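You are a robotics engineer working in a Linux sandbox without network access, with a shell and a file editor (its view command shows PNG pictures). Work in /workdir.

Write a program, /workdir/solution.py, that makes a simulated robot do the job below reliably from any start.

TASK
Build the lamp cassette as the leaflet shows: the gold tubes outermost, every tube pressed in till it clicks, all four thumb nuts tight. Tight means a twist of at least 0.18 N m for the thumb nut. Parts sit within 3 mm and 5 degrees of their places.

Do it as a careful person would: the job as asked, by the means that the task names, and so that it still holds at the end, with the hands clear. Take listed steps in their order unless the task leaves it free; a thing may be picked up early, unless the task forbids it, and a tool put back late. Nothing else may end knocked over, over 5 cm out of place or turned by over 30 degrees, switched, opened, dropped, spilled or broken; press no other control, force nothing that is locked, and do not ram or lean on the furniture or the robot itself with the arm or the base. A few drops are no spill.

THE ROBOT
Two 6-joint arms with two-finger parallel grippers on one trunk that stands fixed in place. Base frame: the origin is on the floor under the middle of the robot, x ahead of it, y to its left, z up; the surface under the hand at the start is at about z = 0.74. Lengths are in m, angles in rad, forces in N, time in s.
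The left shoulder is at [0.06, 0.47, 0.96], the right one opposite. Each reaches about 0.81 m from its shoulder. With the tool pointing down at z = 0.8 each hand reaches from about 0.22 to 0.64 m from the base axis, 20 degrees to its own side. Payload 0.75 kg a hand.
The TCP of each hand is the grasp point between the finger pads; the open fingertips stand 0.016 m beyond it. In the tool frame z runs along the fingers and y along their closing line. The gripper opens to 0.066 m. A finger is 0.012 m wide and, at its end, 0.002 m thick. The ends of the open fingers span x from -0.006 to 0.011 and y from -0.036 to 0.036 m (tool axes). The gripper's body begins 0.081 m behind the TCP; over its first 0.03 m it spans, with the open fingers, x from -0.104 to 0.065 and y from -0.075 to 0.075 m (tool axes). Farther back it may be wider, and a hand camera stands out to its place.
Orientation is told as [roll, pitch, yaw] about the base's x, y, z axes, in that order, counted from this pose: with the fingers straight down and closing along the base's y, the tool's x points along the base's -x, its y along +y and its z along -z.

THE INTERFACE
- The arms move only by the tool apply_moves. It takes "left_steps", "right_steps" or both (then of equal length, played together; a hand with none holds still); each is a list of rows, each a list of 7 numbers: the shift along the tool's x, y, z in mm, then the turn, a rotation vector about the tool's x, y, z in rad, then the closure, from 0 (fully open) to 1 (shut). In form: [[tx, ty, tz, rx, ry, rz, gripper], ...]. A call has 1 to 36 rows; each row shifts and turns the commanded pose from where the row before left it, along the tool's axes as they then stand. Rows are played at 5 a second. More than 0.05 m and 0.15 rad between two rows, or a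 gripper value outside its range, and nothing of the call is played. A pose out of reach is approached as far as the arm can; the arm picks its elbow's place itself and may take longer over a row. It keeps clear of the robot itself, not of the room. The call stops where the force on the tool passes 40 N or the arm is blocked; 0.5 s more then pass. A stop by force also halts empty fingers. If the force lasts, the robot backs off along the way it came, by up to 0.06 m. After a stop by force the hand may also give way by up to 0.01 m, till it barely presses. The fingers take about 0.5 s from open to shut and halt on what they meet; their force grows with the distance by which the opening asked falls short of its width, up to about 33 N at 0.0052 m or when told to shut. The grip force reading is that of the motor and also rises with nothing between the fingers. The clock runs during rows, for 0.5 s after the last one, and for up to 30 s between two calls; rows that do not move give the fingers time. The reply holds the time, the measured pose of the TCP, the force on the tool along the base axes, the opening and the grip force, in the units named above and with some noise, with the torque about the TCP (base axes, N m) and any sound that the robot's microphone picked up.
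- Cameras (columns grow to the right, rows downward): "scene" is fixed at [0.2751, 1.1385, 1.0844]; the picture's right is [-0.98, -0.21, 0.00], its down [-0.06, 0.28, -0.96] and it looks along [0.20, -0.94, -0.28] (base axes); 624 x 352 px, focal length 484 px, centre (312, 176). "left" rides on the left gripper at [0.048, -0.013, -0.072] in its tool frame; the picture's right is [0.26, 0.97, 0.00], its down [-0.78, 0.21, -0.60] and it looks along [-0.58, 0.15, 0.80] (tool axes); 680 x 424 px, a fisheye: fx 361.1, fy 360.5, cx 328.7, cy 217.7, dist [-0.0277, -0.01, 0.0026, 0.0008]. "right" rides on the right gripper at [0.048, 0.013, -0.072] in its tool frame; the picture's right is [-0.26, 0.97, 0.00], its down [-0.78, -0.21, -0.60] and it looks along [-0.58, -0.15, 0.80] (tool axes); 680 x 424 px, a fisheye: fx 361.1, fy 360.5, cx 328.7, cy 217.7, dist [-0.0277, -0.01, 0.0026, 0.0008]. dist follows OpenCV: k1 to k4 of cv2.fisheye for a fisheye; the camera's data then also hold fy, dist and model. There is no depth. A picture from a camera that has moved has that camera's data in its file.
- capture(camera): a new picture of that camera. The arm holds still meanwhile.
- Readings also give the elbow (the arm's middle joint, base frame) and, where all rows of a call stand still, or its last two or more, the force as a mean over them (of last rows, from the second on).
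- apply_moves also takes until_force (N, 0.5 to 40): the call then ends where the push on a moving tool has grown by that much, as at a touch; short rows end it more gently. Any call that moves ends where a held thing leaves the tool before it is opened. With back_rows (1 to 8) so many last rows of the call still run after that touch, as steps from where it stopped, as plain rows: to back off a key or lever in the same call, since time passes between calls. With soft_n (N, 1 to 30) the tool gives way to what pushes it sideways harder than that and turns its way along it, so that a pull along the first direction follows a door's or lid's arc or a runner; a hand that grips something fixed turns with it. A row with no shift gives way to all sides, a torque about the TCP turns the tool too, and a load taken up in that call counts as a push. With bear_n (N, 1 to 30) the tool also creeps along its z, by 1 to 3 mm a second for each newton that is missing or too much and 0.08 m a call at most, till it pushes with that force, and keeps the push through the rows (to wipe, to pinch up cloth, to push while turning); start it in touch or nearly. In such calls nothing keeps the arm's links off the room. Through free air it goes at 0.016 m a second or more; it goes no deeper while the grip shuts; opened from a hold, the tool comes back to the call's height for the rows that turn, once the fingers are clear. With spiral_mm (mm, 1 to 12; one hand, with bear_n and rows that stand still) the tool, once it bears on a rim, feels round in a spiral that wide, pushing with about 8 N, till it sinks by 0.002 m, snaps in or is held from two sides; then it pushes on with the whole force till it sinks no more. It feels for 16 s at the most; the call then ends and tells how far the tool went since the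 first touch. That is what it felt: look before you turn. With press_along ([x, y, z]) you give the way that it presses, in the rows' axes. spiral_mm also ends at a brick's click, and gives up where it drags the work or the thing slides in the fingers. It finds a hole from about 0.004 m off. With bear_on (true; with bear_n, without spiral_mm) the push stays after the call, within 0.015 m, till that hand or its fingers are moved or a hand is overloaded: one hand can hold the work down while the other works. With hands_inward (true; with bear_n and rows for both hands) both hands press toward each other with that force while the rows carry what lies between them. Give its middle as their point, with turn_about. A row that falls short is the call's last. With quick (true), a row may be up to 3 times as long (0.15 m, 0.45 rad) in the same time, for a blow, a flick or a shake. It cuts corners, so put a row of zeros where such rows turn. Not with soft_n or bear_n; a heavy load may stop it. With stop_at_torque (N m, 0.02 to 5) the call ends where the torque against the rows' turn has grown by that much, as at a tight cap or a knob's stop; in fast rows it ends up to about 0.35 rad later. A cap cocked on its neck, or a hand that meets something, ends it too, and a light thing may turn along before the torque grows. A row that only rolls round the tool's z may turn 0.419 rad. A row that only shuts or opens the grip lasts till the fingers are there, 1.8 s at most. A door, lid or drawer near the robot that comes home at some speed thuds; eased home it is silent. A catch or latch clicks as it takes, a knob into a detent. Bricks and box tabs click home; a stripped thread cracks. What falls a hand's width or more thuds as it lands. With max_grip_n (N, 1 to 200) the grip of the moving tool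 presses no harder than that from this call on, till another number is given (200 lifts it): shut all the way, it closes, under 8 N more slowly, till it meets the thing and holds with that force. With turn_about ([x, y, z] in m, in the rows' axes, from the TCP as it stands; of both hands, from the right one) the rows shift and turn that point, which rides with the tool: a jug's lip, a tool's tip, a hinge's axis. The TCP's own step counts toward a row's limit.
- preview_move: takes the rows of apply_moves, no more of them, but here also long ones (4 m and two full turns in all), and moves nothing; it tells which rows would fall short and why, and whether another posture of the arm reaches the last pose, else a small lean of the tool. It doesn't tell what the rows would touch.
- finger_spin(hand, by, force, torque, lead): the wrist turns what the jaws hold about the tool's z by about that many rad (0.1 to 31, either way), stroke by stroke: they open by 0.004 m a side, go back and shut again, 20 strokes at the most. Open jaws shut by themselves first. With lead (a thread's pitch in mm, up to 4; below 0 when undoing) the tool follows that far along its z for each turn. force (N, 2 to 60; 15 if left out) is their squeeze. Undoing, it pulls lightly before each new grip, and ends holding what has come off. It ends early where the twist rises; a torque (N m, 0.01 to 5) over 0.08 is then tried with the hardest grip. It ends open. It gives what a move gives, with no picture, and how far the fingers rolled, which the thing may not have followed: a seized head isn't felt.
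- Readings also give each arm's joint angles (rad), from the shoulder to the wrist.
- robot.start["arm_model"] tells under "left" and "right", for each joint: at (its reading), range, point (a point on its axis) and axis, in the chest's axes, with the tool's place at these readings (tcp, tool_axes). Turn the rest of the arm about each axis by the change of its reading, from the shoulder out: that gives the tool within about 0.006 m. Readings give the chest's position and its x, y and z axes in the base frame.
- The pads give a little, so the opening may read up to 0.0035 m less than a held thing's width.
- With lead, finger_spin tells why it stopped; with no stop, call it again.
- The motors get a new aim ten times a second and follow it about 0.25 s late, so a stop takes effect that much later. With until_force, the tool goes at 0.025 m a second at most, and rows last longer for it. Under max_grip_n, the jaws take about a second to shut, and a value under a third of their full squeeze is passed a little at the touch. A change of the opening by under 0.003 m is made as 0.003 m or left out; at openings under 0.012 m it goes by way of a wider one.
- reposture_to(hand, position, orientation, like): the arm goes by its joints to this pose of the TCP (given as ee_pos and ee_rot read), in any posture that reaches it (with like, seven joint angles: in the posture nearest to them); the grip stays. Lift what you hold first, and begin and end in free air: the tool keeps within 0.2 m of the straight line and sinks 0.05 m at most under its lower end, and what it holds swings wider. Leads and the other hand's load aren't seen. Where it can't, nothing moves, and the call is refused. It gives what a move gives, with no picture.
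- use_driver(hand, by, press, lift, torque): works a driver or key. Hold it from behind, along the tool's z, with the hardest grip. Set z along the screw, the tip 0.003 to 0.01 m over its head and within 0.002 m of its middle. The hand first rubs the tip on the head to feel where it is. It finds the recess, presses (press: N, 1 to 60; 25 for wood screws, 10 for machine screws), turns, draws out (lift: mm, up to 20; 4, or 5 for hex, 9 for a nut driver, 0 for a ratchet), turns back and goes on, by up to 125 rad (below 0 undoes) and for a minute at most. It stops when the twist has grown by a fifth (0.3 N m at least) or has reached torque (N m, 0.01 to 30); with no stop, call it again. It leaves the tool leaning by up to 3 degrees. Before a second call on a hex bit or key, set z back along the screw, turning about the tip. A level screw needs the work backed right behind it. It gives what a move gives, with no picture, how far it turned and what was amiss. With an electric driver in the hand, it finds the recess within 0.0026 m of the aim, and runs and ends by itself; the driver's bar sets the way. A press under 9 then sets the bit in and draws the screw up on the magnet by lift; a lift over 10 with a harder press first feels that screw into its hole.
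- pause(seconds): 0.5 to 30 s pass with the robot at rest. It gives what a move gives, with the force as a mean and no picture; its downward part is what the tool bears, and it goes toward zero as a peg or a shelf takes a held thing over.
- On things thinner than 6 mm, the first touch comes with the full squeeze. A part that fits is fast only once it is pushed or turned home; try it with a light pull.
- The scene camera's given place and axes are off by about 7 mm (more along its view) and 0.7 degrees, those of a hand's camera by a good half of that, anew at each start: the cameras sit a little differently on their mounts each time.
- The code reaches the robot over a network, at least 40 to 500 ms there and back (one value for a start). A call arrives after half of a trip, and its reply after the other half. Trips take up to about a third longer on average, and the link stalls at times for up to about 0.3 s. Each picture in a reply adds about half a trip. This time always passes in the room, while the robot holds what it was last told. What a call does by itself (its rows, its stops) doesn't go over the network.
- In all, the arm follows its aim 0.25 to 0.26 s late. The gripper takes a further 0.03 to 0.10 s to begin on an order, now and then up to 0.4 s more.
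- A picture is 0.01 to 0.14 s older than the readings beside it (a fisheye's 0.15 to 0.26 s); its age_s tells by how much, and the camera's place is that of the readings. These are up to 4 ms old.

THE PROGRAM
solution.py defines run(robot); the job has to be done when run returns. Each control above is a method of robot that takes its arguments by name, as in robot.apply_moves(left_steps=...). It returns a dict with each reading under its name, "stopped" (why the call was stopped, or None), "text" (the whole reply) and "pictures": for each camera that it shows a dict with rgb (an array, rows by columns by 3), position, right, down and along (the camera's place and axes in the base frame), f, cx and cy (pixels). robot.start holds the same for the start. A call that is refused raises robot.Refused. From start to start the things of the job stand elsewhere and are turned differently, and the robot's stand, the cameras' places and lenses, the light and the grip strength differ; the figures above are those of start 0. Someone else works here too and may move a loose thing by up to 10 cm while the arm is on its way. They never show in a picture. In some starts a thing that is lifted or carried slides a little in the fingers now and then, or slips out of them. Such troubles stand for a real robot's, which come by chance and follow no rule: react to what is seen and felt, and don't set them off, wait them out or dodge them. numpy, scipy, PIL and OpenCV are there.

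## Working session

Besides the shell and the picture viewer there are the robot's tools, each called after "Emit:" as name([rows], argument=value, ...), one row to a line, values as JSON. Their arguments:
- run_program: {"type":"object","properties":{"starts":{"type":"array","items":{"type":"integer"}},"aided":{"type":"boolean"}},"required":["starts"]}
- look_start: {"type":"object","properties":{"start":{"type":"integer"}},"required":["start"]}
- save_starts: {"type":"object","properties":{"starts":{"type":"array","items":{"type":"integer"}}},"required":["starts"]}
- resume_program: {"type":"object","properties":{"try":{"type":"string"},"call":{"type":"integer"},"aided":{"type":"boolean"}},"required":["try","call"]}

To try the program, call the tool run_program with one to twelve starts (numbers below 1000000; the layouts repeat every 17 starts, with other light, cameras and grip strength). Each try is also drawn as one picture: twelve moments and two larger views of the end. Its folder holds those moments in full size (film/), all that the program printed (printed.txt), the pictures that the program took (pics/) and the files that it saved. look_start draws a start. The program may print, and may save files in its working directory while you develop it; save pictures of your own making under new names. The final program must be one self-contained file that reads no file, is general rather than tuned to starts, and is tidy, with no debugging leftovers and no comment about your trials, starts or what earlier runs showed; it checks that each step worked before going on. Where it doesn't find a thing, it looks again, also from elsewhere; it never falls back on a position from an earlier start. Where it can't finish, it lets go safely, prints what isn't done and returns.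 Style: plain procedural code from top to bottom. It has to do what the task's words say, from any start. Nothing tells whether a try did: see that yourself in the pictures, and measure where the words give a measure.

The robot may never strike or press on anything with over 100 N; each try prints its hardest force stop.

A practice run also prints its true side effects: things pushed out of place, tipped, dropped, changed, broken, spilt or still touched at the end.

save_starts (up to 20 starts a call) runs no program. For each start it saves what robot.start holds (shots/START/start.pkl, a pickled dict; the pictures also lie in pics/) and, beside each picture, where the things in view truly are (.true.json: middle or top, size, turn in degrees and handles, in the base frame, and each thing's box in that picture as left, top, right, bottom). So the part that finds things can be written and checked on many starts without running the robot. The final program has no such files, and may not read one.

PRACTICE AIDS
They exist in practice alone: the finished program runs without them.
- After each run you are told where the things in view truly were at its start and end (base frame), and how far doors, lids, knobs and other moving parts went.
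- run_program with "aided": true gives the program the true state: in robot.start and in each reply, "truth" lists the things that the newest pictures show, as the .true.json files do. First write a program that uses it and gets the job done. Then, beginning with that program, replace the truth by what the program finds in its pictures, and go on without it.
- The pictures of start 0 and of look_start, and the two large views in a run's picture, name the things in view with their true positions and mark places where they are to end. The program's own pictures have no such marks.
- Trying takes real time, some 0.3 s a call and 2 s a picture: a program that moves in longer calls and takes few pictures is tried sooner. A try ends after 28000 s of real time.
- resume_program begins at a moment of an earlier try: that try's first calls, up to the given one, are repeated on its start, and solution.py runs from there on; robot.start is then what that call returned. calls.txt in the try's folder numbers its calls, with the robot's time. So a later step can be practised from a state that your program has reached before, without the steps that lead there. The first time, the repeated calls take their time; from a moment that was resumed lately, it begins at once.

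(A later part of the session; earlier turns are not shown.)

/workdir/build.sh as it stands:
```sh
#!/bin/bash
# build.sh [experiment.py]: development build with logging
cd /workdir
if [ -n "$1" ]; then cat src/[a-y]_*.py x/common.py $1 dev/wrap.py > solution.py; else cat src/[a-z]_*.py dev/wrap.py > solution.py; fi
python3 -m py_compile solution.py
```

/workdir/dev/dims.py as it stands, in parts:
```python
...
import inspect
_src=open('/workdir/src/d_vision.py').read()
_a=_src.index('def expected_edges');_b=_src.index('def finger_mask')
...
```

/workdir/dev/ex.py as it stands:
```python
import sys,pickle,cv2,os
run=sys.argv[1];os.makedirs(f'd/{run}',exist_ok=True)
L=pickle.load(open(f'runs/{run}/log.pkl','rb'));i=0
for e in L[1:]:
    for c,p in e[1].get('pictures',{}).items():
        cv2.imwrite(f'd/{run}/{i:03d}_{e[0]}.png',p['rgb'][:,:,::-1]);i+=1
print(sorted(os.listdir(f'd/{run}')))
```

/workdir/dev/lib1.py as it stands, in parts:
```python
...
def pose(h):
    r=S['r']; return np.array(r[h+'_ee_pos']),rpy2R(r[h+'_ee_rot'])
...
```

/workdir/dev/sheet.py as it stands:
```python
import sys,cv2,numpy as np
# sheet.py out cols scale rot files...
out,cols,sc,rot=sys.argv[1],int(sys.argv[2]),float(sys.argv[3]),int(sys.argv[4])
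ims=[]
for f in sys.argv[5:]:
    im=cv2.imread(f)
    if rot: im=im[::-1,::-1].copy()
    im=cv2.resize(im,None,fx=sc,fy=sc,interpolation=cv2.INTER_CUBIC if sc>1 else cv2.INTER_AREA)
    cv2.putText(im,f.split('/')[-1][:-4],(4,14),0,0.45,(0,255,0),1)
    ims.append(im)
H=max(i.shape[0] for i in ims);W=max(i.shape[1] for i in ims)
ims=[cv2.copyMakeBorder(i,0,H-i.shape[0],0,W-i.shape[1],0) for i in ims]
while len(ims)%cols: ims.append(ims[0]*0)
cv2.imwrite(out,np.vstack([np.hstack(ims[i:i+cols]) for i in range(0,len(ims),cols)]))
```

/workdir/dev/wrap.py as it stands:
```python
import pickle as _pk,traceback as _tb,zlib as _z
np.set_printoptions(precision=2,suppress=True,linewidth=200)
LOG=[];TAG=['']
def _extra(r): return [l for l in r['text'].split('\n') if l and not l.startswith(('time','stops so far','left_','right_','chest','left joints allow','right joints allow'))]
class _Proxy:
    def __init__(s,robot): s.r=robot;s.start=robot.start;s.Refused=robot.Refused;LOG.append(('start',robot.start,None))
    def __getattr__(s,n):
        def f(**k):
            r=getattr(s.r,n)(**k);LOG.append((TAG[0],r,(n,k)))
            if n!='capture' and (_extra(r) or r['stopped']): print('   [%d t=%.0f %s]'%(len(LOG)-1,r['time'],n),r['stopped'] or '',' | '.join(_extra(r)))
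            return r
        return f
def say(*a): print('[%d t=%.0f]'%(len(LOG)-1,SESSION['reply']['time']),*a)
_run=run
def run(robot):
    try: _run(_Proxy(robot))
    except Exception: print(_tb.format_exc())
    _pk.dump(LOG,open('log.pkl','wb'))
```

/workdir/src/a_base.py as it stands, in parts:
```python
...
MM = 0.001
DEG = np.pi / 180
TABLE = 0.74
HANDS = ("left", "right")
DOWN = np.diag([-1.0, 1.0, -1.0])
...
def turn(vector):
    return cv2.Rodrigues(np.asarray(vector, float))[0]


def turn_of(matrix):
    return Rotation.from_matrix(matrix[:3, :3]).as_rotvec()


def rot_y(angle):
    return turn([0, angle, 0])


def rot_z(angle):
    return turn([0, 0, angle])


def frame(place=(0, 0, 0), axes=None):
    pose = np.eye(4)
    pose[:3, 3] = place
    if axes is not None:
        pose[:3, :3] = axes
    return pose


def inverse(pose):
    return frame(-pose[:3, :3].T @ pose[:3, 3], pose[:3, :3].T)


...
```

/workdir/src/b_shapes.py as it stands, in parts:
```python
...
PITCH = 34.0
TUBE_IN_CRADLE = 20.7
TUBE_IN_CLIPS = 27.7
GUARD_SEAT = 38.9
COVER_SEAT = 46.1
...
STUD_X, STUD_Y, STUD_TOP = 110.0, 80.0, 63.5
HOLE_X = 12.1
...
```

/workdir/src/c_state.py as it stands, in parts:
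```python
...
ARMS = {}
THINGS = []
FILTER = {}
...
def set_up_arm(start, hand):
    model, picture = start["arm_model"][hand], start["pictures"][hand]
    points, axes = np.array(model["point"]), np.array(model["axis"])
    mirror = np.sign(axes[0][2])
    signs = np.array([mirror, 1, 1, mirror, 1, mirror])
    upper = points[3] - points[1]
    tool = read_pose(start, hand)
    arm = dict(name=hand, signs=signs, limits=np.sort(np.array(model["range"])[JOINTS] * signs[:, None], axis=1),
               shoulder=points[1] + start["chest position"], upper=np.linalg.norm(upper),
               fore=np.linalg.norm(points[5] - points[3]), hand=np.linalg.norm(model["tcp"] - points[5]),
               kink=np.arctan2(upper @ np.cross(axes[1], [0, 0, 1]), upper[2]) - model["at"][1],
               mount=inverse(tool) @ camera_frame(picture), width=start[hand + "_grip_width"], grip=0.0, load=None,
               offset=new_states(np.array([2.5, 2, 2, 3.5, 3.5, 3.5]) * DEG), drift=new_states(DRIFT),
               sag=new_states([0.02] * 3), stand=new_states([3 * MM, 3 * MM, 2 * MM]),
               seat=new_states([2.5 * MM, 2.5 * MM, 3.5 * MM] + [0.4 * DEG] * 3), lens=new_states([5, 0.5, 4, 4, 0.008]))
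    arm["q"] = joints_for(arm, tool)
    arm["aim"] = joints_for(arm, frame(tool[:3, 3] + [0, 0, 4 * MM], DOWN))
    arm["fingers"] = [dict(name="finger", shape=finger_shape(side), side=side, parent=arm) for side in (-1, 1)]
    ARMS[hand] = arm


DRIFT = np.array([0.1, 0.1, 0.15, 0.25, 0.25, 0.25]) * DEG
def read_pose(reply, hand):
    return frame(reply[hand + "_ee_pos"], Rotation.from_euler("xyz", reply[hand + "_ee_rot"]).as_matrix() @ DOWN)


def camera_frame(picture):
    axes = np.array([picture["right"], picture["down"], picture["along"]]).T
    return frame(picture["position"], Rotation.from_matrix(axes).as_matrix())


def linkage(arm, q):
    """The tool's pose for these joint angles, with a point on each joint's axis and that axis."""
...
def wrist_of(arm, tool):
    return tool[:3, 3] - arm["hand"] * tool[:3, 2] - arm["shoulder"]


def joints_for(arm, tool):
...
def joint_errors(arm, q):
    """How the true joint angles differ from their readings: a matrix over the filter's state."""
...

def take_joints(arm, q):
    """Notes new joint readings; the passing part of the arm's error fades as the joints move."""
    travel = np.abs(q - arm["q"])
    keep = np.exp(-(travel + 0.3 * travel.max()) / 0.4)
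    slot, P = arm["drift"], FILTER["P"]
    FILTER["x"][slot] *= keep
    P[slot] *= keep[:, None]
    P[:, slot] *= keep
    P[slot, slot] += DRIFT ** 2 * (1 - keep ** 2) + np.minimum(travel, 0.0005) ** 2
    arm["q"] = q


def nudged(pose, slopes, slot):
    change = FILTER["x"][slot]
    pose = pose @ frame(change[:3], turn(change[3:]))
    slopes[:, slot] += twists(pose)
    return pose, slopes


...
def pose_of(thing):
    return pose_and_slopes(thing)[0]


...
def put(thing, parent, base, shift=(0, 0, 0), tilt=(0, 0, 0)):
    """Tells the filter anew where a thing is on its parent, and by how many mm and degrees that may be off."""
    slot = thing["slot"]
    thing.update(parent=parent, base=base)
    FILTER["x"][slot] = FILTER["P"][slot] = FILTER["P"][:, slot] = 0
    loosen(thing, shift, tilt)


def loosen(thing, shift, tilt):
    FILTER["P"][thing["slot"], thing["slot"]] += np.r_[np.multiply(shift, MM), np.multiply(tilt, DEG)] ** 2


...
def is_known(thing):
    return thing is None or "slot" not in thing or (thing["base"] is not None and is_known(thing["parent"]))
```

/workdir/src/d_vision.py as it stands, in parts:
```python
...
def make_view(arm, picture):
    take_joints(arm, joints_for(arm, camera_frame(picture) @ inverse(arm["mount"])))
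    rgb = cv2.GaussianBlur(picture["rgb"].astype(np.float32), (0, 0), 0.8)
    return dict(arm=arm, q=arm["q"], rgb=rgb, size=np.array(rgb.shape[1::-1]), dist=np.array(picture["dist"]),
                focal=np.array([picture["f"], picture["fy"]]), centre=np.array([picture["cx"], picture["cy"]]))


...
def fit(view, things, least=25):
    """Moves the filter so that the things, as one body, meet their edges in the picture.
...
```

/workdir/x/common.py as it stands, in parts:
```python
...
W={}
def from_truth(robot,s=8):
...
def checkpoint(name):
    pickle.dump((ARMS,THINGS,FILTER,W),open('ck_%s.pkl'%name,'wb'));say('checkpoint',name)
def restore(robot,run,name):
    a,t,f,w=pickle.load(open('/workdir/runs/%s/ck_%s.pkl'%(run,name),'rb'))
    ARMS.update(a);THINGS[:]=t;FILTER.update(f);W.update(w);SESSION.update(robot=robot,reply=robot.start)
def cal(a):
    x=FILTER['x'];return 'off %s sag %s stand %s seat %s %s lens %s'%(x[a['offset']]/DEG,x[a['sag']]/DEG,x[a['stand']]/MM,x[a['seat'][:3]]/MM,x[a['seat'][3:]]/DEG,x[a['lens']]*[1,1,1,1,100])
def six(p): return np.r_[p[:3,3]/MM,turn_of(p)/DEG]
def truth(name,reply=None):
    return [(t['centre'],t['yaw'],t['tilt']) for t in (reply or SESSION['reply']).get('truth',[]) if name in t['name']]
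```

```bash
cd /workdir && python3 - <<'E'
import re
s=open('src/c_state.py').read()
s=s.replace('''    arm["q"] = joints_for(arm, tool)
''','''    arm["q"] = arm["seen from"] = joints_for(arm, tool)
    arm["lags"] = np.zeros((2, 6))
''')
a=s.index('def take_joints');b=s.index('def nudged')
s=s[:a]+'''def fade_drift(arm):
    """The passing part of the arm's error is forgotten as the joints leave the posture of the last picture."""
    travel = np.abs(arm["q"] - arm["seen from"])
    keep = np.exp(-(travel + 0.3 * travel.max()) / 0.5)
    slot, P = arm["drift"], FILTER["P"]
    FILTER["x"][slot] *= keep
    P[slot] *= keep[:, None]
    P[:, slot] *= keep
    P[slot, slot] += DRIFT ** 2 * (1 - keep ** 2) + np.minimum(travel, 0.0006) ** 2
    arm["seen from"] = arm["q"]


'''+s[b:]
open('src/c_state.py','w').write(s)
s=open('src/d_vision.py').read()
s=s.replace('''    take_joints(arm, joints_for(arm, camera_frame(picture) @ inverse(arm["mount"])))
''','''    arm["q"] = joints_for(arm, camera_frame(picture) @ inverse(arm["mount"]))
    fade_drift(arm)
''')
open('src/d_vision.py','w').write(s)
E
cat > src/f_motion.py <<'E'
# ---------------------------------------------------------------- moving the arms

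SESSION = {}
OPENING = 0.066
STIFFNESS = np.array([150.0, 115.0, 130.0, 50.0, 50.0, 50.0])
CRUISE = TABLE + 0.125


def lags(arm, q):
    """By how much each joint's reading exceeds its aim while it is falling, and while it is rising."""
    reach = np.hypot(*wrist_of(arm, linkage(arm, q)[0])[:2])
    return arm["lags"] + np.array([[2.8, 6 + 75 * reach, 9, 3, 2.5, 2], [-2, 2, -7, -2, -4, -2]]) * 1e-3


def note(reply):
    SESSION["reply"] = reply
    SESSION["heard"] += reply["text"]
    for hand, arm in ARMS.items():
        arm.update(width=reply[hand + "_grip_width"], q=joints_for(arm, read_pose(reply, hand)))
    return reply


def rows_between(arm, start, end, pace):
    """Rows that take the commanded pose straight through joint space, at a share of the greatest speed."""
    count = max(1, int(np.abs(end - start).max() / 0.3))
    while True:
        poses = [linkage(arm, q)[0] for q in np.linspace(start, end, count + 1)]
        steps = [inverse(a) @ b for a, b in zip(poses, poses[1:])]
        rows = np.array([np.r_[step[:3, 3] / MM, turn_of(step), arm["grip"]] for step in steps])
        excess = max(np.linalg.norm(rows[:, :3], axis=1).max() / 48 / pace, np.linalg.norm(rows[:, 3:6], axis=1).max() / 0.145)
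        if excess <= 1:
            return rows.tolist()
        count = max(count + 1, int(count * excess))


def play(arm, aims, rest=0, pace=1.0, **options):
    """Commands the joint aims one after the other, then some rows that stand still. False if it was cut short."""
    rows = []
    for aim in aims:
        rows += rows_between(arm, arm["aim"], aim, pace)
        arm["aim"] = np.array(aim)
    rows += [[0.0] * 6 + [arm["grip"]]] * rest
    for first in range(0, len(rows), 36):
        reply = note(SESSION["robot"].apply_moves(**{arm["name"] + "_steps": rows[first:first + 36]}, **options))
        if reply["stopped"] or "out of reach" in reply["text"]:
            arm["aim"] = arm["q"]
            return False
    return True


def aims_along(arm, goals):
    """Aims that lead the joints through the goals: each stretch first takes up the play that friction leaves."""
    aims, start, lag = [], arm["q"], arm["q"] - arm["aim"]
    for goal in goals:
        falling, rising = lags(arm, goal)
        way = np.sign(goal - start) * (np.abs(goal - start) > 0.0012)
        wanted = np.where(way > 0, rising, np.where(way < 0, falling, np.clip(lag, rising + 0.001, falling - 0.001)))
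        if np.abs(wanted - lag).max() > 0.012 and np.abs(goal - start).max() > 0.008:
            aims.append(start - (0.8 * wanted + 0.2 * lag))
        start, lag = goal, wanted
        aims.append(goal - lag)
    return aims, way


def follow(arm, goals, pace=1.0, learn=True, **options):
    """Takes the joints to these readings in turn. In free air, what is left over tells more about their lags."""
    aims, way = aims_along(arm, goals)
    done = play(arm, aims, 1, pace, **options)
    if done and learn:
        left_over = (arm["q"] - goals[-1]) * np.abs(way)
        arm["lags"] += np.where([way < 0, way > 0], 0.5, 0.25) * left_over
    return done


def readings_for(arm, tool):
    """The joint readings at which the tool truly stands in this pose."""
    q = joints_for(arm, frame(-FILTER["x"][arm["stand"]]) @ tool)
    return q - joint_errors(arm, q) @ FILTER["x"]


def tool_at(place, yaw=0.0, lean=0.0):
    """The tool pointing down, turned by yaw, its fingers leaning away from its camera by lean."""
    return frame(place, rot_z(yaw) @ rot_y(-lean) @ DOWN)


def raised(pose, height):
    return frame([0, 0, height]) @ pose


def line_to(arm, tool):
    """Joint readings along the straight way to a pose, in stretches that shorten towards the end."""
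    start = pose_of(arm)
    shift, spin = tool[:3, 3] - start[:3, 3], turn_of(inverse(start) @ tool)
    length = np.linalg.norm(shift) + 0.1 * np.linalg.norm(spin)
    rests = np.r_[np.arange(12 * MM, length - 8 * MM, 25 * MM)[::-1], 0] / max(length, MM)
    return [readings_for(arm, frame(tool[:3, 3] - rest * shift, tool[:3, :3] @ turn(-rest * spin))) for rest in rests]


def glide(arm, tool, pace=0.4, **options):
    return follow(arm, line_to(arm, tool), pace, **options)


def settle(arm, tool, within=1.0 * MM, tries=4):
    """Goes straight to a pose through free air, and corrects until the readings are that near."""
    for _ in range(tries):
        if not glide(arm, tool):
            return False
        if (np.linalg.norm((pose_of(arm) - tool)[:3, 3] * [1, 1, 0.5]) < within
                and np.linalg.norm(turn_of(inverse(tool) @ pose_of(arm))) < within / 0.1):
            break
    return True


def travel(arm, tool):
    """Goes up to a safe height, across, and down to a pose."""
    here = pose_of(arm)
    goals = line_to(arm, raised(here, CRUISE - here[2, 3])) if here[2, 3] < CRUISE - 0.01 else []
    goals += [readings_for(arm, raised(tool, height)) for height in (max(CRUISE - tool[2, 3], 0.02), 0.01, 0)]
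    return follow(arm, goals, 0.8)


def bearing_aim(arm, force):
    """The change of the aims that makes the tool push with this force."""
    tool, points, axes = linkage(arm, arm["q"])
    return np.cross(axes, tool[:3, 3] - points) @ force / STIFFNESS


def set_opening(arm, width, **options):
    arm["grip"] = float(np.clip(1 - width / OPENING, 0, 1))
    return play(arm, [], 1, **options)


def look(arm):
    return make_view(arm, SESSION["robot"].capture(camera=arm["name"])["pictures"][arm["name"]])


def set_up(robot):
    SESSION.update(robot=robot, reply=robot.start, heard="")
    FILTER.update(x=np.zeros(0), P=np.zeros((0, 0)))
    THINGS.clear()
    for hand in HANDS:
        set_up_arm(robot.start, hand)


E
sed -i "s/SESSION.update(robot=robot,reply=robot.start)/SESSION.update(robot=robot,reply=robot.start,heard='')/" x/common.py
cat >> x/common.py <<'E'
def park(arm): travel(arm,tool_at([0.27,np.sign(arm['shoulder'][1])*0.45,1.0],0,0))
def see(arm,*groups,tag=None):
    if tag: TAG[0]=tag
    v=look(arm);out=[]
    for g in groups:
        g=g if isinstance(g,list) else [g];b=inverse(pose_of(arm))@pose_of(g[0]);q=fit(v,g);a=inverse(pose_of(arm))@pose_of(g[0])
        out.append('%s %s %s'%(g[0]['name'],q and '%.2f'%q,np.round((a-b)[:3,3]/MM,1)))
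    say('see',TAG[0],' | '.join(out));LOG[-1]+=(dict(x=FILTER['x'].copy(),T=[(t['name'],pose_of(t)) for t in THINGS if is_known(t)],tool=pose_of(arm)),);return v
def start_up(robot,right=False):
    set_up(robot);from_truth(robot);L=ARMS['left'];R=ARMS['right'];H=W['housing']
    for a in (L,R): fit(make_view(a,robot.start['pictures'][a['name']]),a['fingers'])
    if right:
        for y in (-0.05,-0.22,-0.42):
            follow(R,[readings_for(R,tool_at([0.27,y,1.02],0,-10*DEG))]);see(R,H,W['guard'],W['covers'][1])
    else: park(R)
    for y in (0.08,0.26,0.44):
        follow(L,[readings_for(L,tool_at([0.27,y,1.02],0,-10*DEG))]);see(L,H,[W['cradle']]+W['tubes'],W['covers'][0],*W['nuts'])
    say(cal(L))
def force(arm): return np.array(SESSION['reply'][arm['name']+'_ft_force'])
def hold(arm,th,centre=True,shift=(1,1,1),tilt=(1,1,1)):
    b=inverse(pose_of(arm))@pose_of(th)
    put(th,arm,b,shift,tilt)
def best_tool(arm,cands):
    def cost(t):
        q=joints_for(arm,t);return abs(q[5])+1e3*max(0,np.linalg.norm(wrist_of(arm,t))-0.59)
    return min(cands,key=cost)
E
cat > x/tube1.py <<'E'
def run(robot):
    start_up(robot);L=ARMS['left'];H=W['housing'];C=W['cradle']
    tube=min((t for t in W['tubes'] if t['name']=='ruby'),key=lambda t:pose_of(t)[0,3])
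    g=lambda y:tool_at([0,0,7*MM],y)
    k=min((0,np.pi),key=lambda y:abs(joints_for(L,pose_of(tube)@g(y))[5]))
    L['grip']=1-0.030/OPENING
    travel(L,raised(pose_of(tube)@g(k),0.04));see(L,L['fingers'],[C]+W['tubes'],tube,tag='hover')
    settle(L,raised(pose_of(tube)@g(k),0.012));see(L,[C]+W['tubes'],tube,tag='near')
    settle(L,pose_of(tube)@g(k));see(L,C,tube,tag='at');say('tube in tool',six(inverse(pose_of(L))@pose_of(tube)))
    set_opening(L,0);say('width',L['width'],SESSION['reply']['left_finger_force'],force(L))
    hold(L,tube);see(L,C,tube,tag='shut');say('tube in tool',six(tube['base']),six(inverse(pose_of(L))@pose_of(tube)))
    glide(L,raised(pose_of(L),0.04));loosen(tube,(0.3,0.3,0.5),(0,2,1));see(L,C,tube,tag='lifted');say('tube in tool',six(inverse(pose_of(L))@pose_of(tube)),truth('ruby'))
    slots=[frame(np.array([0,-0.5*PITCH,TUBE_IN_CLIPS])*MM,rot_z(y)) for y in (0,np.pi)]
    tool=lambda s:pose_of(H)@s@inverse(inverse(pose_of(L))@pose_of(tube))
    s=min(slots,key=lambda s:abs(joints_for(L,tool(s))[5]))
    travel(L,raised(tool(s),0.045));see(L,H,tube,tag='over')
    for h in (0.025,0.015):
        settle(L,raised(tool(s),h));see(L,H,tube,tag='h%d'%(h*1000));say('err',six(inverse(pose_of(H)@s)@pose_of(tube)))
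    W.update(tube=tube,s=s);checkpoint('above')
    for h in (0.010,0.006,0.002,-0.002,-0.006):
        glide(L,raised(tool(s),h),learn=h>0.008);loosen(tube,(0.1,0.1,0.3),(0,0.5,0.3));see(L,H,tube,tag='h%d'%(h*1000));say('err',six(inverse(pose_of(H)@s)@pose_of(tube)),force(L),truth('ruby',LOG[-1][1])[:1])
    checkpoint('down');a0=L['aim']
    for F in (5,10,15,20,25):
        ok=play(L,[a0+bearing_aim(L,[0,0,-F])],2,0.3);loosen(tube,(0.1,0.1,0.5),(0,0.5,0.3));see(L,H,tube,tag='F%d'%F);say('err',six(inverse(pose_of(H)@s)@pose_of(tube)),force(L),six(inverse(pose_of(L))@pose_of(tube))[:3])
        if not ok: break
    play(L,[a0],1);set_opening(L,0.03);put(tube,H,s,(1,1,2),(0,1,1));glide(L,raised(pose_of(L),0.05));see(L,H,tube,tag='end');say(six(inverse(pose_of(H)@s)@pose_of(tube)))
E
./build.sh x/tube1.py
```

```text
(no output)
```

Emit:
run_program(starts=[16], aided=true)

```text
start 16: the program ran to its end; ended at 53 s after 48 calls; force stops 1, the hardest at 40 N; side effects: none; picture: runs/011_start16/film.png
truly, at the start (base frame, m): cassette housing middle [0.399, 0.074, 0.771], turned -1.0 degrees; wire guard middle [0.446, -0.159, 0.753], turned -83.0 degrees; end cover middle [0.454, 0.577, 0.75], turned 7.0 degrees; end cover middle [0.43, -0.389, 0.75], turned -128.0 degrees; gold quartz tube middle [0.379, 0.324, 0.761], turned -96.0 degrees; ruby quartz tube middle [0.345, 0.327, 0.761], turned -96.0 degrees; ruby quartz tube middle [0.413, 0.321, 0.761], turned -96.0 degrees; ruby quartz tube middle [0.514, 0.311, 0.761], turned -96.0 degrees; ruby quartz tube middle [0.447, 0.318, 0.761], turned -96.0 degrees; gold quartz tube middle [0.481, 0.314, 0.761], turned -96.0 degrees; thumb nut middle [0.266, 0.442, 0.749],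 turned -104.0 degrees; thumb nut middle [0.376, 0.578, 0.749], turned -103.0 degrees; thumb nut middle [0.267, 0.494, 0.749], turned 154.0 degrees; thumb nut middle [0.247, 0.254, 0.749], turned 47.0 degrees; lamp cradle middle [0.431, 0.319, 0.749], turned -96.0 degrees; cassette leaflet middle [0.697, 0.222, 0.873], turned -87.0 degrees
truly, at the end (base frame, m): cassette housing middle [0.399, 0.074, 0.771], turned -1.0 degrees; wire guard middle [0.446, -0.159, 0.753], turned -83.0 degrees; end cover middle [0.454, 0.577, 0.75], turned 7.0 degrees; end cover middle [0.43, -0.389, 0.75], turned -128.0 degrees; gold quartz tube middle [0.377, 0.324, 0.761], turned -96.0 degrees; ruby quartz tube middle [0.399, 0.057, 0.768], turned -1.0 degrees; ruby quartz tube middle [0.411, 0.321, 0.761], turned -96.0 degrees; ruby quartz tube middle [0.513, 0.311, 0.761], turned -96.0 degrees; ruby quartz tube middle [0.445, 0.318, 0.761], turned -96.0 degrees; gold quartz tube middle [0.479, 0.314, 0.761], turned -96.0 degrees; thumb nut middle [0.266, 0.442, 0.749], turned -104.0 degrees; thumb nut middle [0.376, 0.578, 0.749], turned -103.0 degrees; thumb nut middle [0.267, 0.494, 0.749], turned 154.0 degrees; thumb nut middle [0.247, 0.254, 0.749], turned 47.0 degrees; lamp cradle middle [0.428, 0.32, 0.749], turned -96.0 degrees; cassette leaflet middle [0.697, 0.222, 0.873], turned -87.0 degrees
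.1  0.2 -0.3] | ruby 0.91 [-0.1 -0.   0.2]
[22 t=31] err [-0.48 -0.16 22.89  0.13 -0.13 -0.25]
[24 t=32] see h15 housing 0.73 [ 0.  -0.1 -0.1] | ruby 0.89 [0.  0.  0.1]
[24 t=32] err [-0.67 -0.12 14.08  0.17 -0.16 -0.08]
[24 t=32] checkpoint above
[26 t=34] see h10 housing 0.74 [-0.2  0.1 -0.2] | ruby 0.86 [0.1 0.  0.2]
[26 t=34] err [-0.57  1.86  7.39  0.2   0.27 -0.08] [-5.4  6.5  2.8] [([0.398, 0.059, 0.777], -1.0, 11)]
[28 t=35] see h6 housing 0.70 [ 0.  -0.2 -0.1] | ruby 0.92 [0.1 0.  0.1]
[28 t=35] err [ 1.07 -1.49  6.19  0.02 -0.41  0.03] [-6.6  8.3  2.5] [([0.4, 0.055, 0.776], -1.0, 10)]
[30 t=36] see h2 housing 0.70 [-0.1  0.2  0.2] | ruby 0.92 [0.  0.  0.1]
[30 t=36] err [ 0.44 -0.71  3.41 -0.32 -0.29  0.18] [ 2.8 -3.2  4.6] [([0.399, 0.056, 0.774], -1.0, 10)]
[32 t=38] see h-2 housing 0.67 [ 0.1  0.2 -0. ] | ruby 0.92 [-0.1  0.   0.2]
[32 t=38] err [ 1.12 -0.7  -0.59 -0.16 -0.39  0.27] [-14.3  16.    4.2] [([0.4, 0.056, 0.77], -1.0, 10)]
[34 t=40] see h-6 housing 0.69 [0.  0.1 0.1] | ruby 0.93 [ 0.   0.  -0.1]
[34 t=40] err [ 1.24 -1.15 -2.33 -0.17 -1.61  0.35] [-15.6  17.6   6.9] [([0.4, 0.056, 0.768], -1.0, 10)]
[34 t=40] checkpoint down
[36 t=41] see F5 housing 0.69 [-0.  -0.2  0. ] | ruby 0.93 [-0.   0.   0.1]
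[36 t=41] err [ 1.38 -1.01 -2.65 -0.24 -1.78  0.41] [-4.5  5.1 17.4] [0.04 0.46 8.47]
   [37 t=43 apply_moves]  heard: snap
[38 t=43] see F10 housing 0.69 [-0.1  0.   0.2] | ruby 0.94 [-0.  -0.   0.1]
[38 t=43] err [ 1.59 -0.98 -2.78 -0.32 -1.84  0.45] [ 0.   0.8 28.5] [0.   0.46 8.54]
[40 t=45] see F15 housing 0.69 [-0.1  0.2  0.2] | ruby 0.92 [0. 0. 0.]
[40 t=45] err [ 1.47 -1.06 -3.08 -0.42 -2.12  0.47] [ 0.1  0.  33.5] [0.01 0.47 8.55]
[42 t=47] see F20 housing 0.68 [-0.2  0.4  0.1] | ruby 0.49 [ 0.1  0.3 -0.5]
[42 t=47] err [ -0.86  -0.32 -10.05  -0.19  -1.54   0.24] [ 1.2 -1.8 36.5] [0.09 0.79 8.04]
   [43 t=48 apply_moves] stopped in row 2 (left hand): the force on the tool passed its limit at 40 N (the readings are from after the stop); the commanded pose is now the measured one stopped in row 2 (left hand): the force on the tool passed its limit at 40 N (the readings are from after the stop); the commanded pose is now the measured one
[44 t=48] see F25 housing 0.68 [ 0.  -0.1 -0.5] | ruby 0.48 [-0.2  0.1  0.6]
[44 t=48] err [ -0.94  -0.26 -10.76  -0.2   -1.94   0.27] [-2.2  1.6  2.8] [-0.06  0.93  8.68]
[48 t=53] see end housing 0.85 [ 0.4 -0.8 -0.2] | ruby 0.98 [-1.  -0.2 -0.8]
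[48 t=53] [ 1.   -0.15  0.74 -0.    0.51  0.12]
```

```bash
cd /workdir && head -24 runs/011_start16/printed.txt | cut -c1-330; python3 dev/ex.py 011_start16 >/dev/null; cd d/011_start16; python3 ../../dev/sheet.py ../../v/s.png 3 0.75 1 *hover* *at.png *lifted* *h15* *h2.png *h-6* *F10* *F20* *end*
```

```text
[3 t=7] see  housing 0.90 [ -0.2 -16.9   1.8] | cradle 0.87 [-0.7  3.4 -0.1] | cover None [0. 0. 0.] | nut 0.89 [-2.7  5.1 -0.5] | nut None [0. 0. 0.] | nut 0.81 [-1.6  3.5 -0.2] | nut 0.89 [1.4 1.4 0.2]
[5 t=10] see  housing 0.90 [ 1.3 -2.9 -0.8] | cradle 0.91 [ 0.2  0.1 -1.1] | cover None [0. 0. 0.] | nut 0.86 [ 0.3 -0.9  0.3] | nut None [0. 0. 0.] | nut 0.82 [ 0.5 -0.5  0.2] | nut 0.87 [ 0.3  0.1 -0.2]
[7 t=12] see  housing 0.89 [-0.6 -3.8 -2.5] | cradle 0.93 [ 1.2  1.9 -0.2] | cover 0.90 [-0.7  0.8  0.1] | nut 0.90 [-0.2  0.8  0. ] | nut 0.86 [-0.5 -0.2 -0.1] | nut 0.78 [-0.2  0.  -0.1] | nut 0.86 [0.1 0.1 0.2]
[7 t=12] off [-0.88 -0.42  0.12  1.83  1.37 -1.76] sag [ 0.21  0.01 -0.01] stand [ 0.66 -0.71  0.12] seat [0.35 2.02 6.79] [-0.52  0.37  0.13] lens [ 5.05  0.75 -1.96 -1.3  -1.14]
[9 t=16] see hover finger 0.93 [-0.  0. -0.] | cradle 0.95 [-3.4 -5.2 -4.2] | ruby 0.94 [-0.6  0.   0.2]
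[11 t=18] see near cradle 0.92 [-0.   0.2  0.2] | ruby 0.91 [-0.4  0.1  0.4]
[14 t=21] see at cradle 0.75 [ 0.5 -0.2  0. ] | ruby 0.88 [-0.   0.3 -0. ]
[14 t=21] tube in tool [ -0.08   1.52   6.62   0.5  180.     0.16]
[15 t=22] width 0.0105 33.0 [ 0.3 -1.   4.4]
[16 t=22] see shut cradle 0.37 [ 0.1 -0.3  0.1] | ruby 0.91 [-0.5 -1.4  1.3]
[16 t=22] tube in tool [   0.4     1.91    5.96   -1.06 -179.98    0.6 ] [ -0.07   0.48   7.31   0.45 179.5   -1.  ]
[18 t=24] see lifted cradle 0.30 [-0.6  0.2 -0.4] | ruby 0.90 [ 0.1 -0.1  0.1]
[18 t=24] tube in tool [  0.05   0.37   7.43   0.61 179.32  -0.87] [([0.342, 0.329, 0.799], -96.0, 10), ([0.411, 0.321, 0.761], -96.0, 11), ([0.513, 0.311, 0.761], -96.0, 11), ([0.445, 0.318, 0.761], -96.0, 11)]
[20 t=29] see over housing 0.75 [-2.9  1.4 -2.5] | ruby 0.75 [-0.  -0.   0.2]
[22 t=31] see h25 housing 0.82 [-0.1  0.2 -0.3] | ruby 0.91 [-0.1 -0.   0.2]
[22 t=31] err [-0.48 -0.16 22.89  0.13 -0.13 -0.25]
[24 t=32] see h15 housing 0.73 [ 0.  -0.1 -0.1] | ruby 0.89 [0.  0.  0.1]
[24 t=32] err [-0.67 -0.12 14.08  0.17 -0.16 -0.08]
[24 t=32] checkpoint above
[26 t=34] see h10 housing 0.74 [-0.2  0.1 -0.2] | ruby 0.86 [0.1 0.  0.2]
[26 t=34] err [-0.57  1.86  7.39  0.2   0.27 -0.08] [-5.4  6.5  2.8] [([0.398, 0.059, 0.777], -1.0, 11)]
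[28 t=35] see h6 housing 0.70 [ 0.  -0.2 -0.1] | ruby 0.92 [0.1 0.  0.1]
[28 t=35] err [ 1.07 -1.49  6.19  0.02 -0.41  0.03] [-6.6  8.3  2.5] [([0.4, 0.055, 0.776], -1.0, 10)]
[30 t=36] see h2 housing 0.70 [-0.1  0.2  0.2] | ruby 0.92 [0.  0.  0.1]
```

View /workdir/v/s.png

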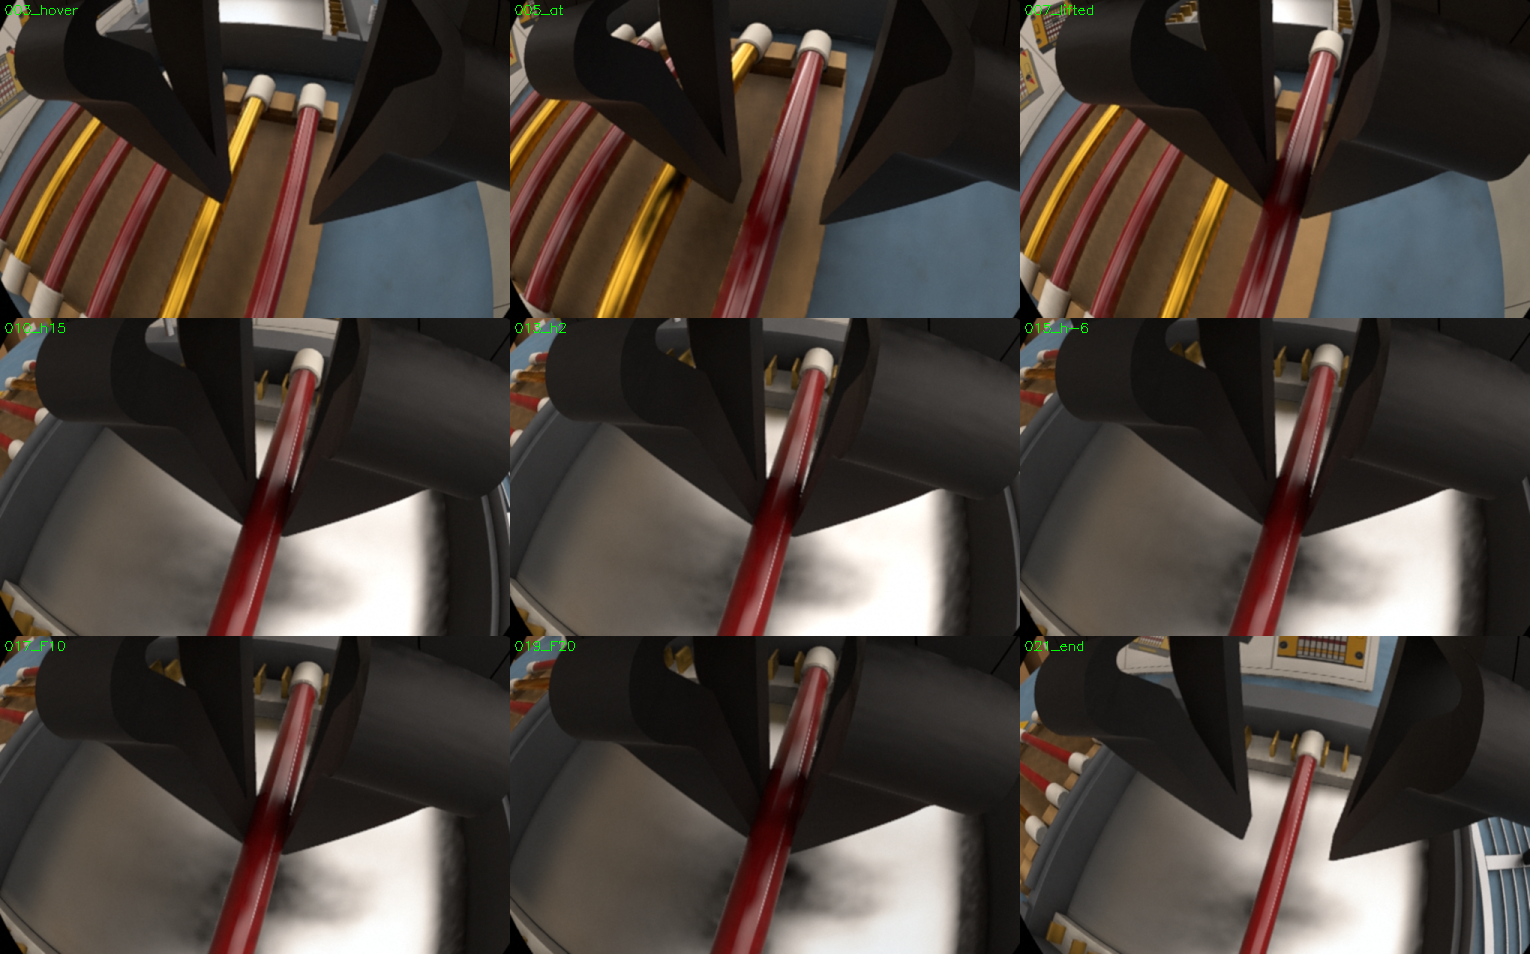

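```bash
cd /workdir && sed -i 's/STIFFNESS = np.array(.*/STIFFNESS = np.array([250.0, 240.0, 260.0, 80.0, 80.0, 80.0])/' src/f_motion.py && sed -i 's/TUBE_IN_CLIPS = 27.7/TUBE_IN_CLIPS = 28.2/' src/b_shapes.py && cat >> x/common.py <<'E'
def strain(arm,tool):
    q=readings_for(arm,tool);span=np.linalg.norm(wrist_of(arm,tool))
    if span>0.597 or (q<arm['limits'][:,0]+0.1).any() or (q>arm['limits'][:,1]-0.1).any(): return 1e6
    return (max(0,span-0.56)/0.025)**2+(q[5]/2.4)**4
def choose(arm,th,grips,parent,seats):
    best=(1e9,)
    for p,yaw,w,extra in grips:
        for lean in range(-20,41,5):
            g=tool_at(np.array(p)*MM,yaw*DEG,lean*DEG)
            for s in seats:
                c=strain(arm,pose_of(th)@g)+strain(arm,pose_of(parent)@s@g)+(lean/12)**2+extra
                if c<best[0]: best=(c,g,w,s,yaw,lean)
    say('choose',th['name'],'cost %.1f yaw %d lean %d'%(best[0],best[4],best[5]));return best[1:4]
def rel(a,b): return inverse(pose_of(a))@pose_of(b)
def pick(arm,th,g,w,**opt):
    arm['grip']=1-min(w+20,66)*MM/OPENING
    travel(arm,raised(pose_of(th)@g,0.045));see(arm,th,tag='hover')
    settle(arm,raised(pose_of(th)@g,0.02));see(arm,th,tag='near')
    settle(arm,pose_of(th)@g,0.8*MM);say('at',six(inverse(pose_of(th)@g)@pose_of(arm)))
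    set_opening(arm,0,**opt);say('width',arm['width'],SESSION['reply'][arm['name']+'_finger_force'])
    b=rel(arm,th);b=frame([0,-(b@g)[1,3],0])@b;put(th,arm,b,(1,1,0.7),(1,1,1.5))
    glide(arm,raised(pose_of(arm),0.05),learn=False);see(arm,th,tag='lifted');say('in hand',six(rel(arm,th)@g))
def tool_for(arm,th,parent,s): return pose_of(parent)@s@inverse(rel(arm,th))
def err(th,parent,s): return six(inverse(s)@rel(parent,th))
def tr(name,near):
    T=[t for t in LOG[-1][1].get('truth',[]) if name in t['name']]
    if not T: return None
    t=min(T,key=lambda t:np.linalg.norm(np.array(t['centre'])-near));return t['centre'],t['yaw'],t['tilt']
def over(arm,th,H,s,hs):
    travel(arm,raised(tool_for(arm,th,H,s),hs[0]));see(arm,H,th,tag='over')
    for h in hs[1:]:
        settle(arm,raised(tool_for(arm,th,H,s),h),0.7*MM);see(arm,H,th,tag='h%d'%(h*1000));say('err',err(th,H,s),tr(th['name'],pose_of(th)[:3,3]))
def guard_job(R):
    H=W['housing'];G=W['guard']
    g,w,s=choose(R,G,[((0,0,21),y,11 if y%180==0 else 38.6,0 if y%180==0 else 1) for y in (0,90,180,270)],H,[frame([0,0,GUARD_SEAT*MM],rot_z(y)) for y in (0,np.pi)])
    pick(R,G,g,w);over(R,G,H,s,(0.04,0.02,0.011));W['s']=s;checkpoint('guard')
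    for h in (0.005,0,-0.004):
        glide(R,raised(tool_for(R,G,H,s),h),learn=False);see(R,H,G,tag='h%d'%(h*1000));say('err',err(G,H,s),force(R),tr('guard',pose_of(G)[:3,3]))
    set_opening(R,(w+16)*MM);put(G,H,rel(H,G),(1,1,1),(1,1,1));glide(R,raised(pose_of(R),0.05));see(R,H,G,tag='end');say('err',err(G,H,s),tr('guard',pose_of(G)[:3,3]))
def cover_seat(a): return frame(np.array([a*(STUD_X-HOLE_X),0,COVER_SEAT])*MM,rot_z(0 if a>0 else np.pi))
E
cat > x/guard1.py <<'E'
def run(robot):
    start_up(robot,True);L=ARMS['left'];R=ARMS['right'];H=W['housing'];park(L)
    guard_job(R);park(R)
    C=W['covers'][0]
    g,w,s=choose(L,C,[((8,0,19.5),y,16 if y%180 else 52,0 if y%180 else 3) for y in (0,90,180,270)],H,[cover_seat(1)])
    pick(L,C,g,w);over(L,C,H,s,(0.05,0.03,0.022));W['s']=s;checkpoint('cover')
    for h in (0.018,0.014,0.010):
        glide(L,raised(tool_for(L,C,H,s),h),learn=False);loosen(C,(0.1,0.1,0.1),(0.5,0.5,0.2));see(L,H,C,tag='h%d'%(h*1000));say('err',err(C,H,s),force(L),tr('cover',pose_of(C)[:3,3]))
E
./build.sh x/guard1.py
```

```text
(no output)
```

Emit:
run_program(starts=[16], aided=true)

```text
start 16: the program ran to its end; ended at 95 s after 73 calls; force stops 0; side effects: lamp cover is still touched; picture: runs/012_start16/film.png
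truly, at the start (base frame, m): cassette housing middle [0.399, 0.074, 0.771], turned -1.0 degrees; wire guard middle [0.446, -0.159, 0.753], turned -83.0 degrees; end cover middle [0.454, 0.577, 0.75], turned 7.0 degrees; end cover middle [0.43, -0.389, 0.75], turned -128.0 degrees; gold quartz tube middle [0.379, 0.324, 0.761], turned -96.0 degrees; ruby quartz tube middle [0.345, 0.327, 0.761], turned -96.0 degrees; ruby quartz tube middle [0.413, 0.321, 0.761], turned -96.0 degrees; ruby quartz tube middle [0.514, 0.311, 0.761], turned -96.0 degrees; ruby quartz tube middle [0.447, 0.318, 0.761], turned -96.0 degrees; gold quartz tube middle [0.481, 0.314, 0.761], turned -96.0 degrees; thumb nut middle [0.266, 0.442, 0.749], turned -104.0 degrees; thumb nut middle [0.376, 0.578, 0.749], turned -103.0 degrees; thumb nut middle [0.267, 0.494, 0.749], turned 154.0 degrees; thumb nut middle [0.247, 0.254, 0.749], turned 47.0 degrees; lamp cradle middle [0.431, 0.319, 0.749], turned -96.0 degrees; cassette leaflet middle [0.697, 0.222, 0.873], turned -87.0 degrees
truly, at the end (base frame, m): cassette housing middle [0.399, 0.074, 0.771], turned -1.0 degrees; wire guard middle [0.4, 0.077, 0.792], turned -1.0 degrees; end cover middle [0.5, 0.07, 0.813], turned -1.0 degrees; end cover middle [0.43, -0.389, 0.75], turned -128.0 degrees; gold quartz tube middle [0.379, 0.324, 0.761], turned -96.0 degrees; ruby quartz tube middle [0.345, 0.327, 0.761], turned -96.0 degrees; ruby quartz tube middle [0.413, 0.321, 0.761], turned -96.0 degrees; ruby quartz tube middle [0.514, 0.311, 0.761], turned -96.0 degrees; ruby quartz tube middle [0.447, 0.318, 0.761], turned -96.0 degrees; gold quartz tube middle [0.481, 0.314, 0.761], turned -96.0 degrees; thumb nut middle [0.266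, 0.442, 0.749], turned -104.0 degrees; thumb nut middle [0.376, 0.578, 0.749], turned -103.0 degrees; thumb nut middle [0.267, 0.494, 0.749], turned 154.0 degrees; thumb nut middle [0.247, 0.254, 0.749], turned 47.0 degrees; cassette leaflet middle [0.697, 0.222, 0.873], turned -87.0 degrees; lamp cradle middle [0.431, 0.319, 0.749], turned -96.0 degrees
33.4
[26 t=32] see lifted guard 0.59 [ 0.6 -3.1  0.3]
[26 t=32] in hand [ 1.37 -2.86  2.27  0.71 -0.39  0.13]
[28 t=38] see over housing 0.55 [ 3.5 -0.  -0.8] | guard 0.40 [-0.2 -0.   0.1]
[33 t=43] see h20 housing 0.53 [-0.2  0.5 -1. ] | guard 0.49 [-0.1 -0.   0. ]
[33 t=43] err [-1.13 -0.09 16.43 -0.3   0.43 -0.77] ([0.399, 0.075, 0.807], -1.0, 1)
[36 t=46] see h11 housing 0.60 [-0.3  0.  -0.3] | guard 0.55 [-0. -0.  0.]
[36 t=46] err [-1.24  0.35 11.65 -0.42  0.09 -0.13] ([0.398, 0.075, 0.803], -1.0, 0)
[36 t=46] checkpoint guard
[38 t=48] see h5 housing 0.43 [ 0.6 -0.3  0.3] | guard 0.42 [ 0. -0. -0.]
[38 t=48] err [-1.03  1.5   5.81  0.24 -0.17 -0.03] [6.7 8.6 3.2] ([0.398, 0.076, 0.797], -1.0, 2)
[40 t=50] see h0 housing 0.40 [ 0.  -0.2 -0. ] | guard 0.35 [ 0. -0. -0.]
[40 t=50] err [-0.73  2.32  2.71  0.27  0.11  0.01] [-15.3 -19.9   2.1] ([0.399, 0.077, 0.794], -1.0, 3)
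[42 t=51] see h-4 housing 0.42 [-0.1 -0.   0.1] | guard 0.33 [ 0. -0. -0.]
[42 t=51] err [ 0.86  2.85  1.13  0.43 -0.27  0.07] [11.4 16.   9.9] ([0.4, 0.077, 0.792], -1.0, 4)
[45 t=56] see end housing 0.51 [-0.1  1.1 -0.6] | guard 0.58 [-0.6  0.4  1.9]
[45 t=56] err [ 1.49  2.93 -0.22  6.63 -3.98  0.08] ([0.4, 0.077, 0.792], -1.0, 8)
[46 t=62] choose cover cost 1.6 yaw 270 lean 10
[48 t=66] see hover cover 0.90 [-6.2 -3.9 -4.8]
[50 t=68] see near cover 0.83 [ 0.5 -0.3 -0.4]
[52 t=70] at [ 0.52  0.17  0.26  0.05 -0.29  0.12]
[53 t=71] width 0.0173 32.9
[55 t=73] see lifted cover 0.69 [0.5 0.9 0.4]
[55 t=73] in hand [-0.    0.91 -0.11  0.08 -0.21 -0.01]
[57 t=79] see over housing 0.75 [-1.1 -0.  -1.2] | cover 0.79 [0.1 0.  0.2]
[62 t=84] see h30 housing 0.69 [-0.2 -0.  -0.2] | cover 0.78 [ 0.  -0.   0.1]
[62 t=84] err [ 0.17  1.21 31.9  -0.04 -0.21  0.03] ([0.499, 0.072, 0.827], -1.0, 0)
[67 t=90] see h22 housing 0.58 [-0.2 -0.3 -0.4] | cover 0.79 [ 0. -0.  0.]
[67 t=90] err [ 0.72 -0.25 23.5  -0.2  -0.36  0.04] ([0.5, 0.071, 0.819], -1.0, 0)
[67 t=90] checkpoint cover
[69 t=92] see h18 housing 0.50 [ 0.3 -0.1  0.3] | cover 0.79 [-0.  0.  0.]
[69 t=92] err [ 1.37 -1.51 19.67 -0.62 -0.7   0.13] [ 9.1 -6.8  2.6] ([0.5, 0.07, 0.815], -1.0, 1)
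[71 t=93] see h14 housing 0.44 [ 0.2 -0.1  0.2] | cover 0.79 [ 0. -0.  0.]
[71 t=93] err [ 1.43 -1.51 18.98 -0.61 -0.77  0.16] [ 6.1 -4.7  3. ] ([0.5, 0.07, 0.815], -1.0, 1)
[73 t=95] see h10 housing 0.42 [ 0.3 -0.1  0.3] | cover 0.79 [-0. -0. -0.]
[73 t=95] err [ 1.69 -1.93 17.58 -0.4  -0.93 -0.14] [-19.6  15.2   2.2] ([0.5, 0.07, 0.813], -1.0, 1)
```

```bash
cd /workdir && sed -n 8,16p runs/012_start16/printed.txt | cut -c1-330; python3 dev/ex.py 012_start16 ; cd d/012_start16; python3 ../../dev/sheet.py ../../v/s.png 3 0.75 1 007* 008* 011* 014* 015* 017* 018* 021* 024*
```

```text
[13 t=16] choose guard cost 4.7 yaw 90 lean 20
[15 t=20] see hover guard 0.63 [ 0.8  1.8 -7.6]
[19 t=24] see near guard 0.57 [ 0.6  0.1 -0.6]
[23 t=29] at [-1.83  0.75 -2.29 -0.11 -0.37 -0.13]
[24 t=30] width 0.0394 33.4
[26 t=32] see lifted guard 0.59 [ 0.6 -3.1  0.3]
[26 t=32] in hand [ 1.37 -2.86  2.27  0.71 -0.39  0.13]
[28 t=38] see over housing 0.55 [ 3.5 -0.  -0.8] | guard 0.40 [-0.2 -0.   0.1]
[33 t=43] see h20 housing 0.53 [-0.2  0.5 -1. ] | guard 0.49 [-0.1 -0.   0. ]
['000_.png', '001_.png', '002_.png', '003_.png', '004_.png', '005_.png', '006_hover.png', '007_near.png', '008_lifted.png', '009_over.png', '010_h20.png', '011_h11.png', '012_h5.png', '013_h0.png', '014_h-4.png', '015_end.png', '016_hover.png', '017_near.png', '018_lifted.png', '019_over.png', '020_h30.png', '021_h22.png', '022_h18.png', '023_h14.png', '024_h10.png']
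```

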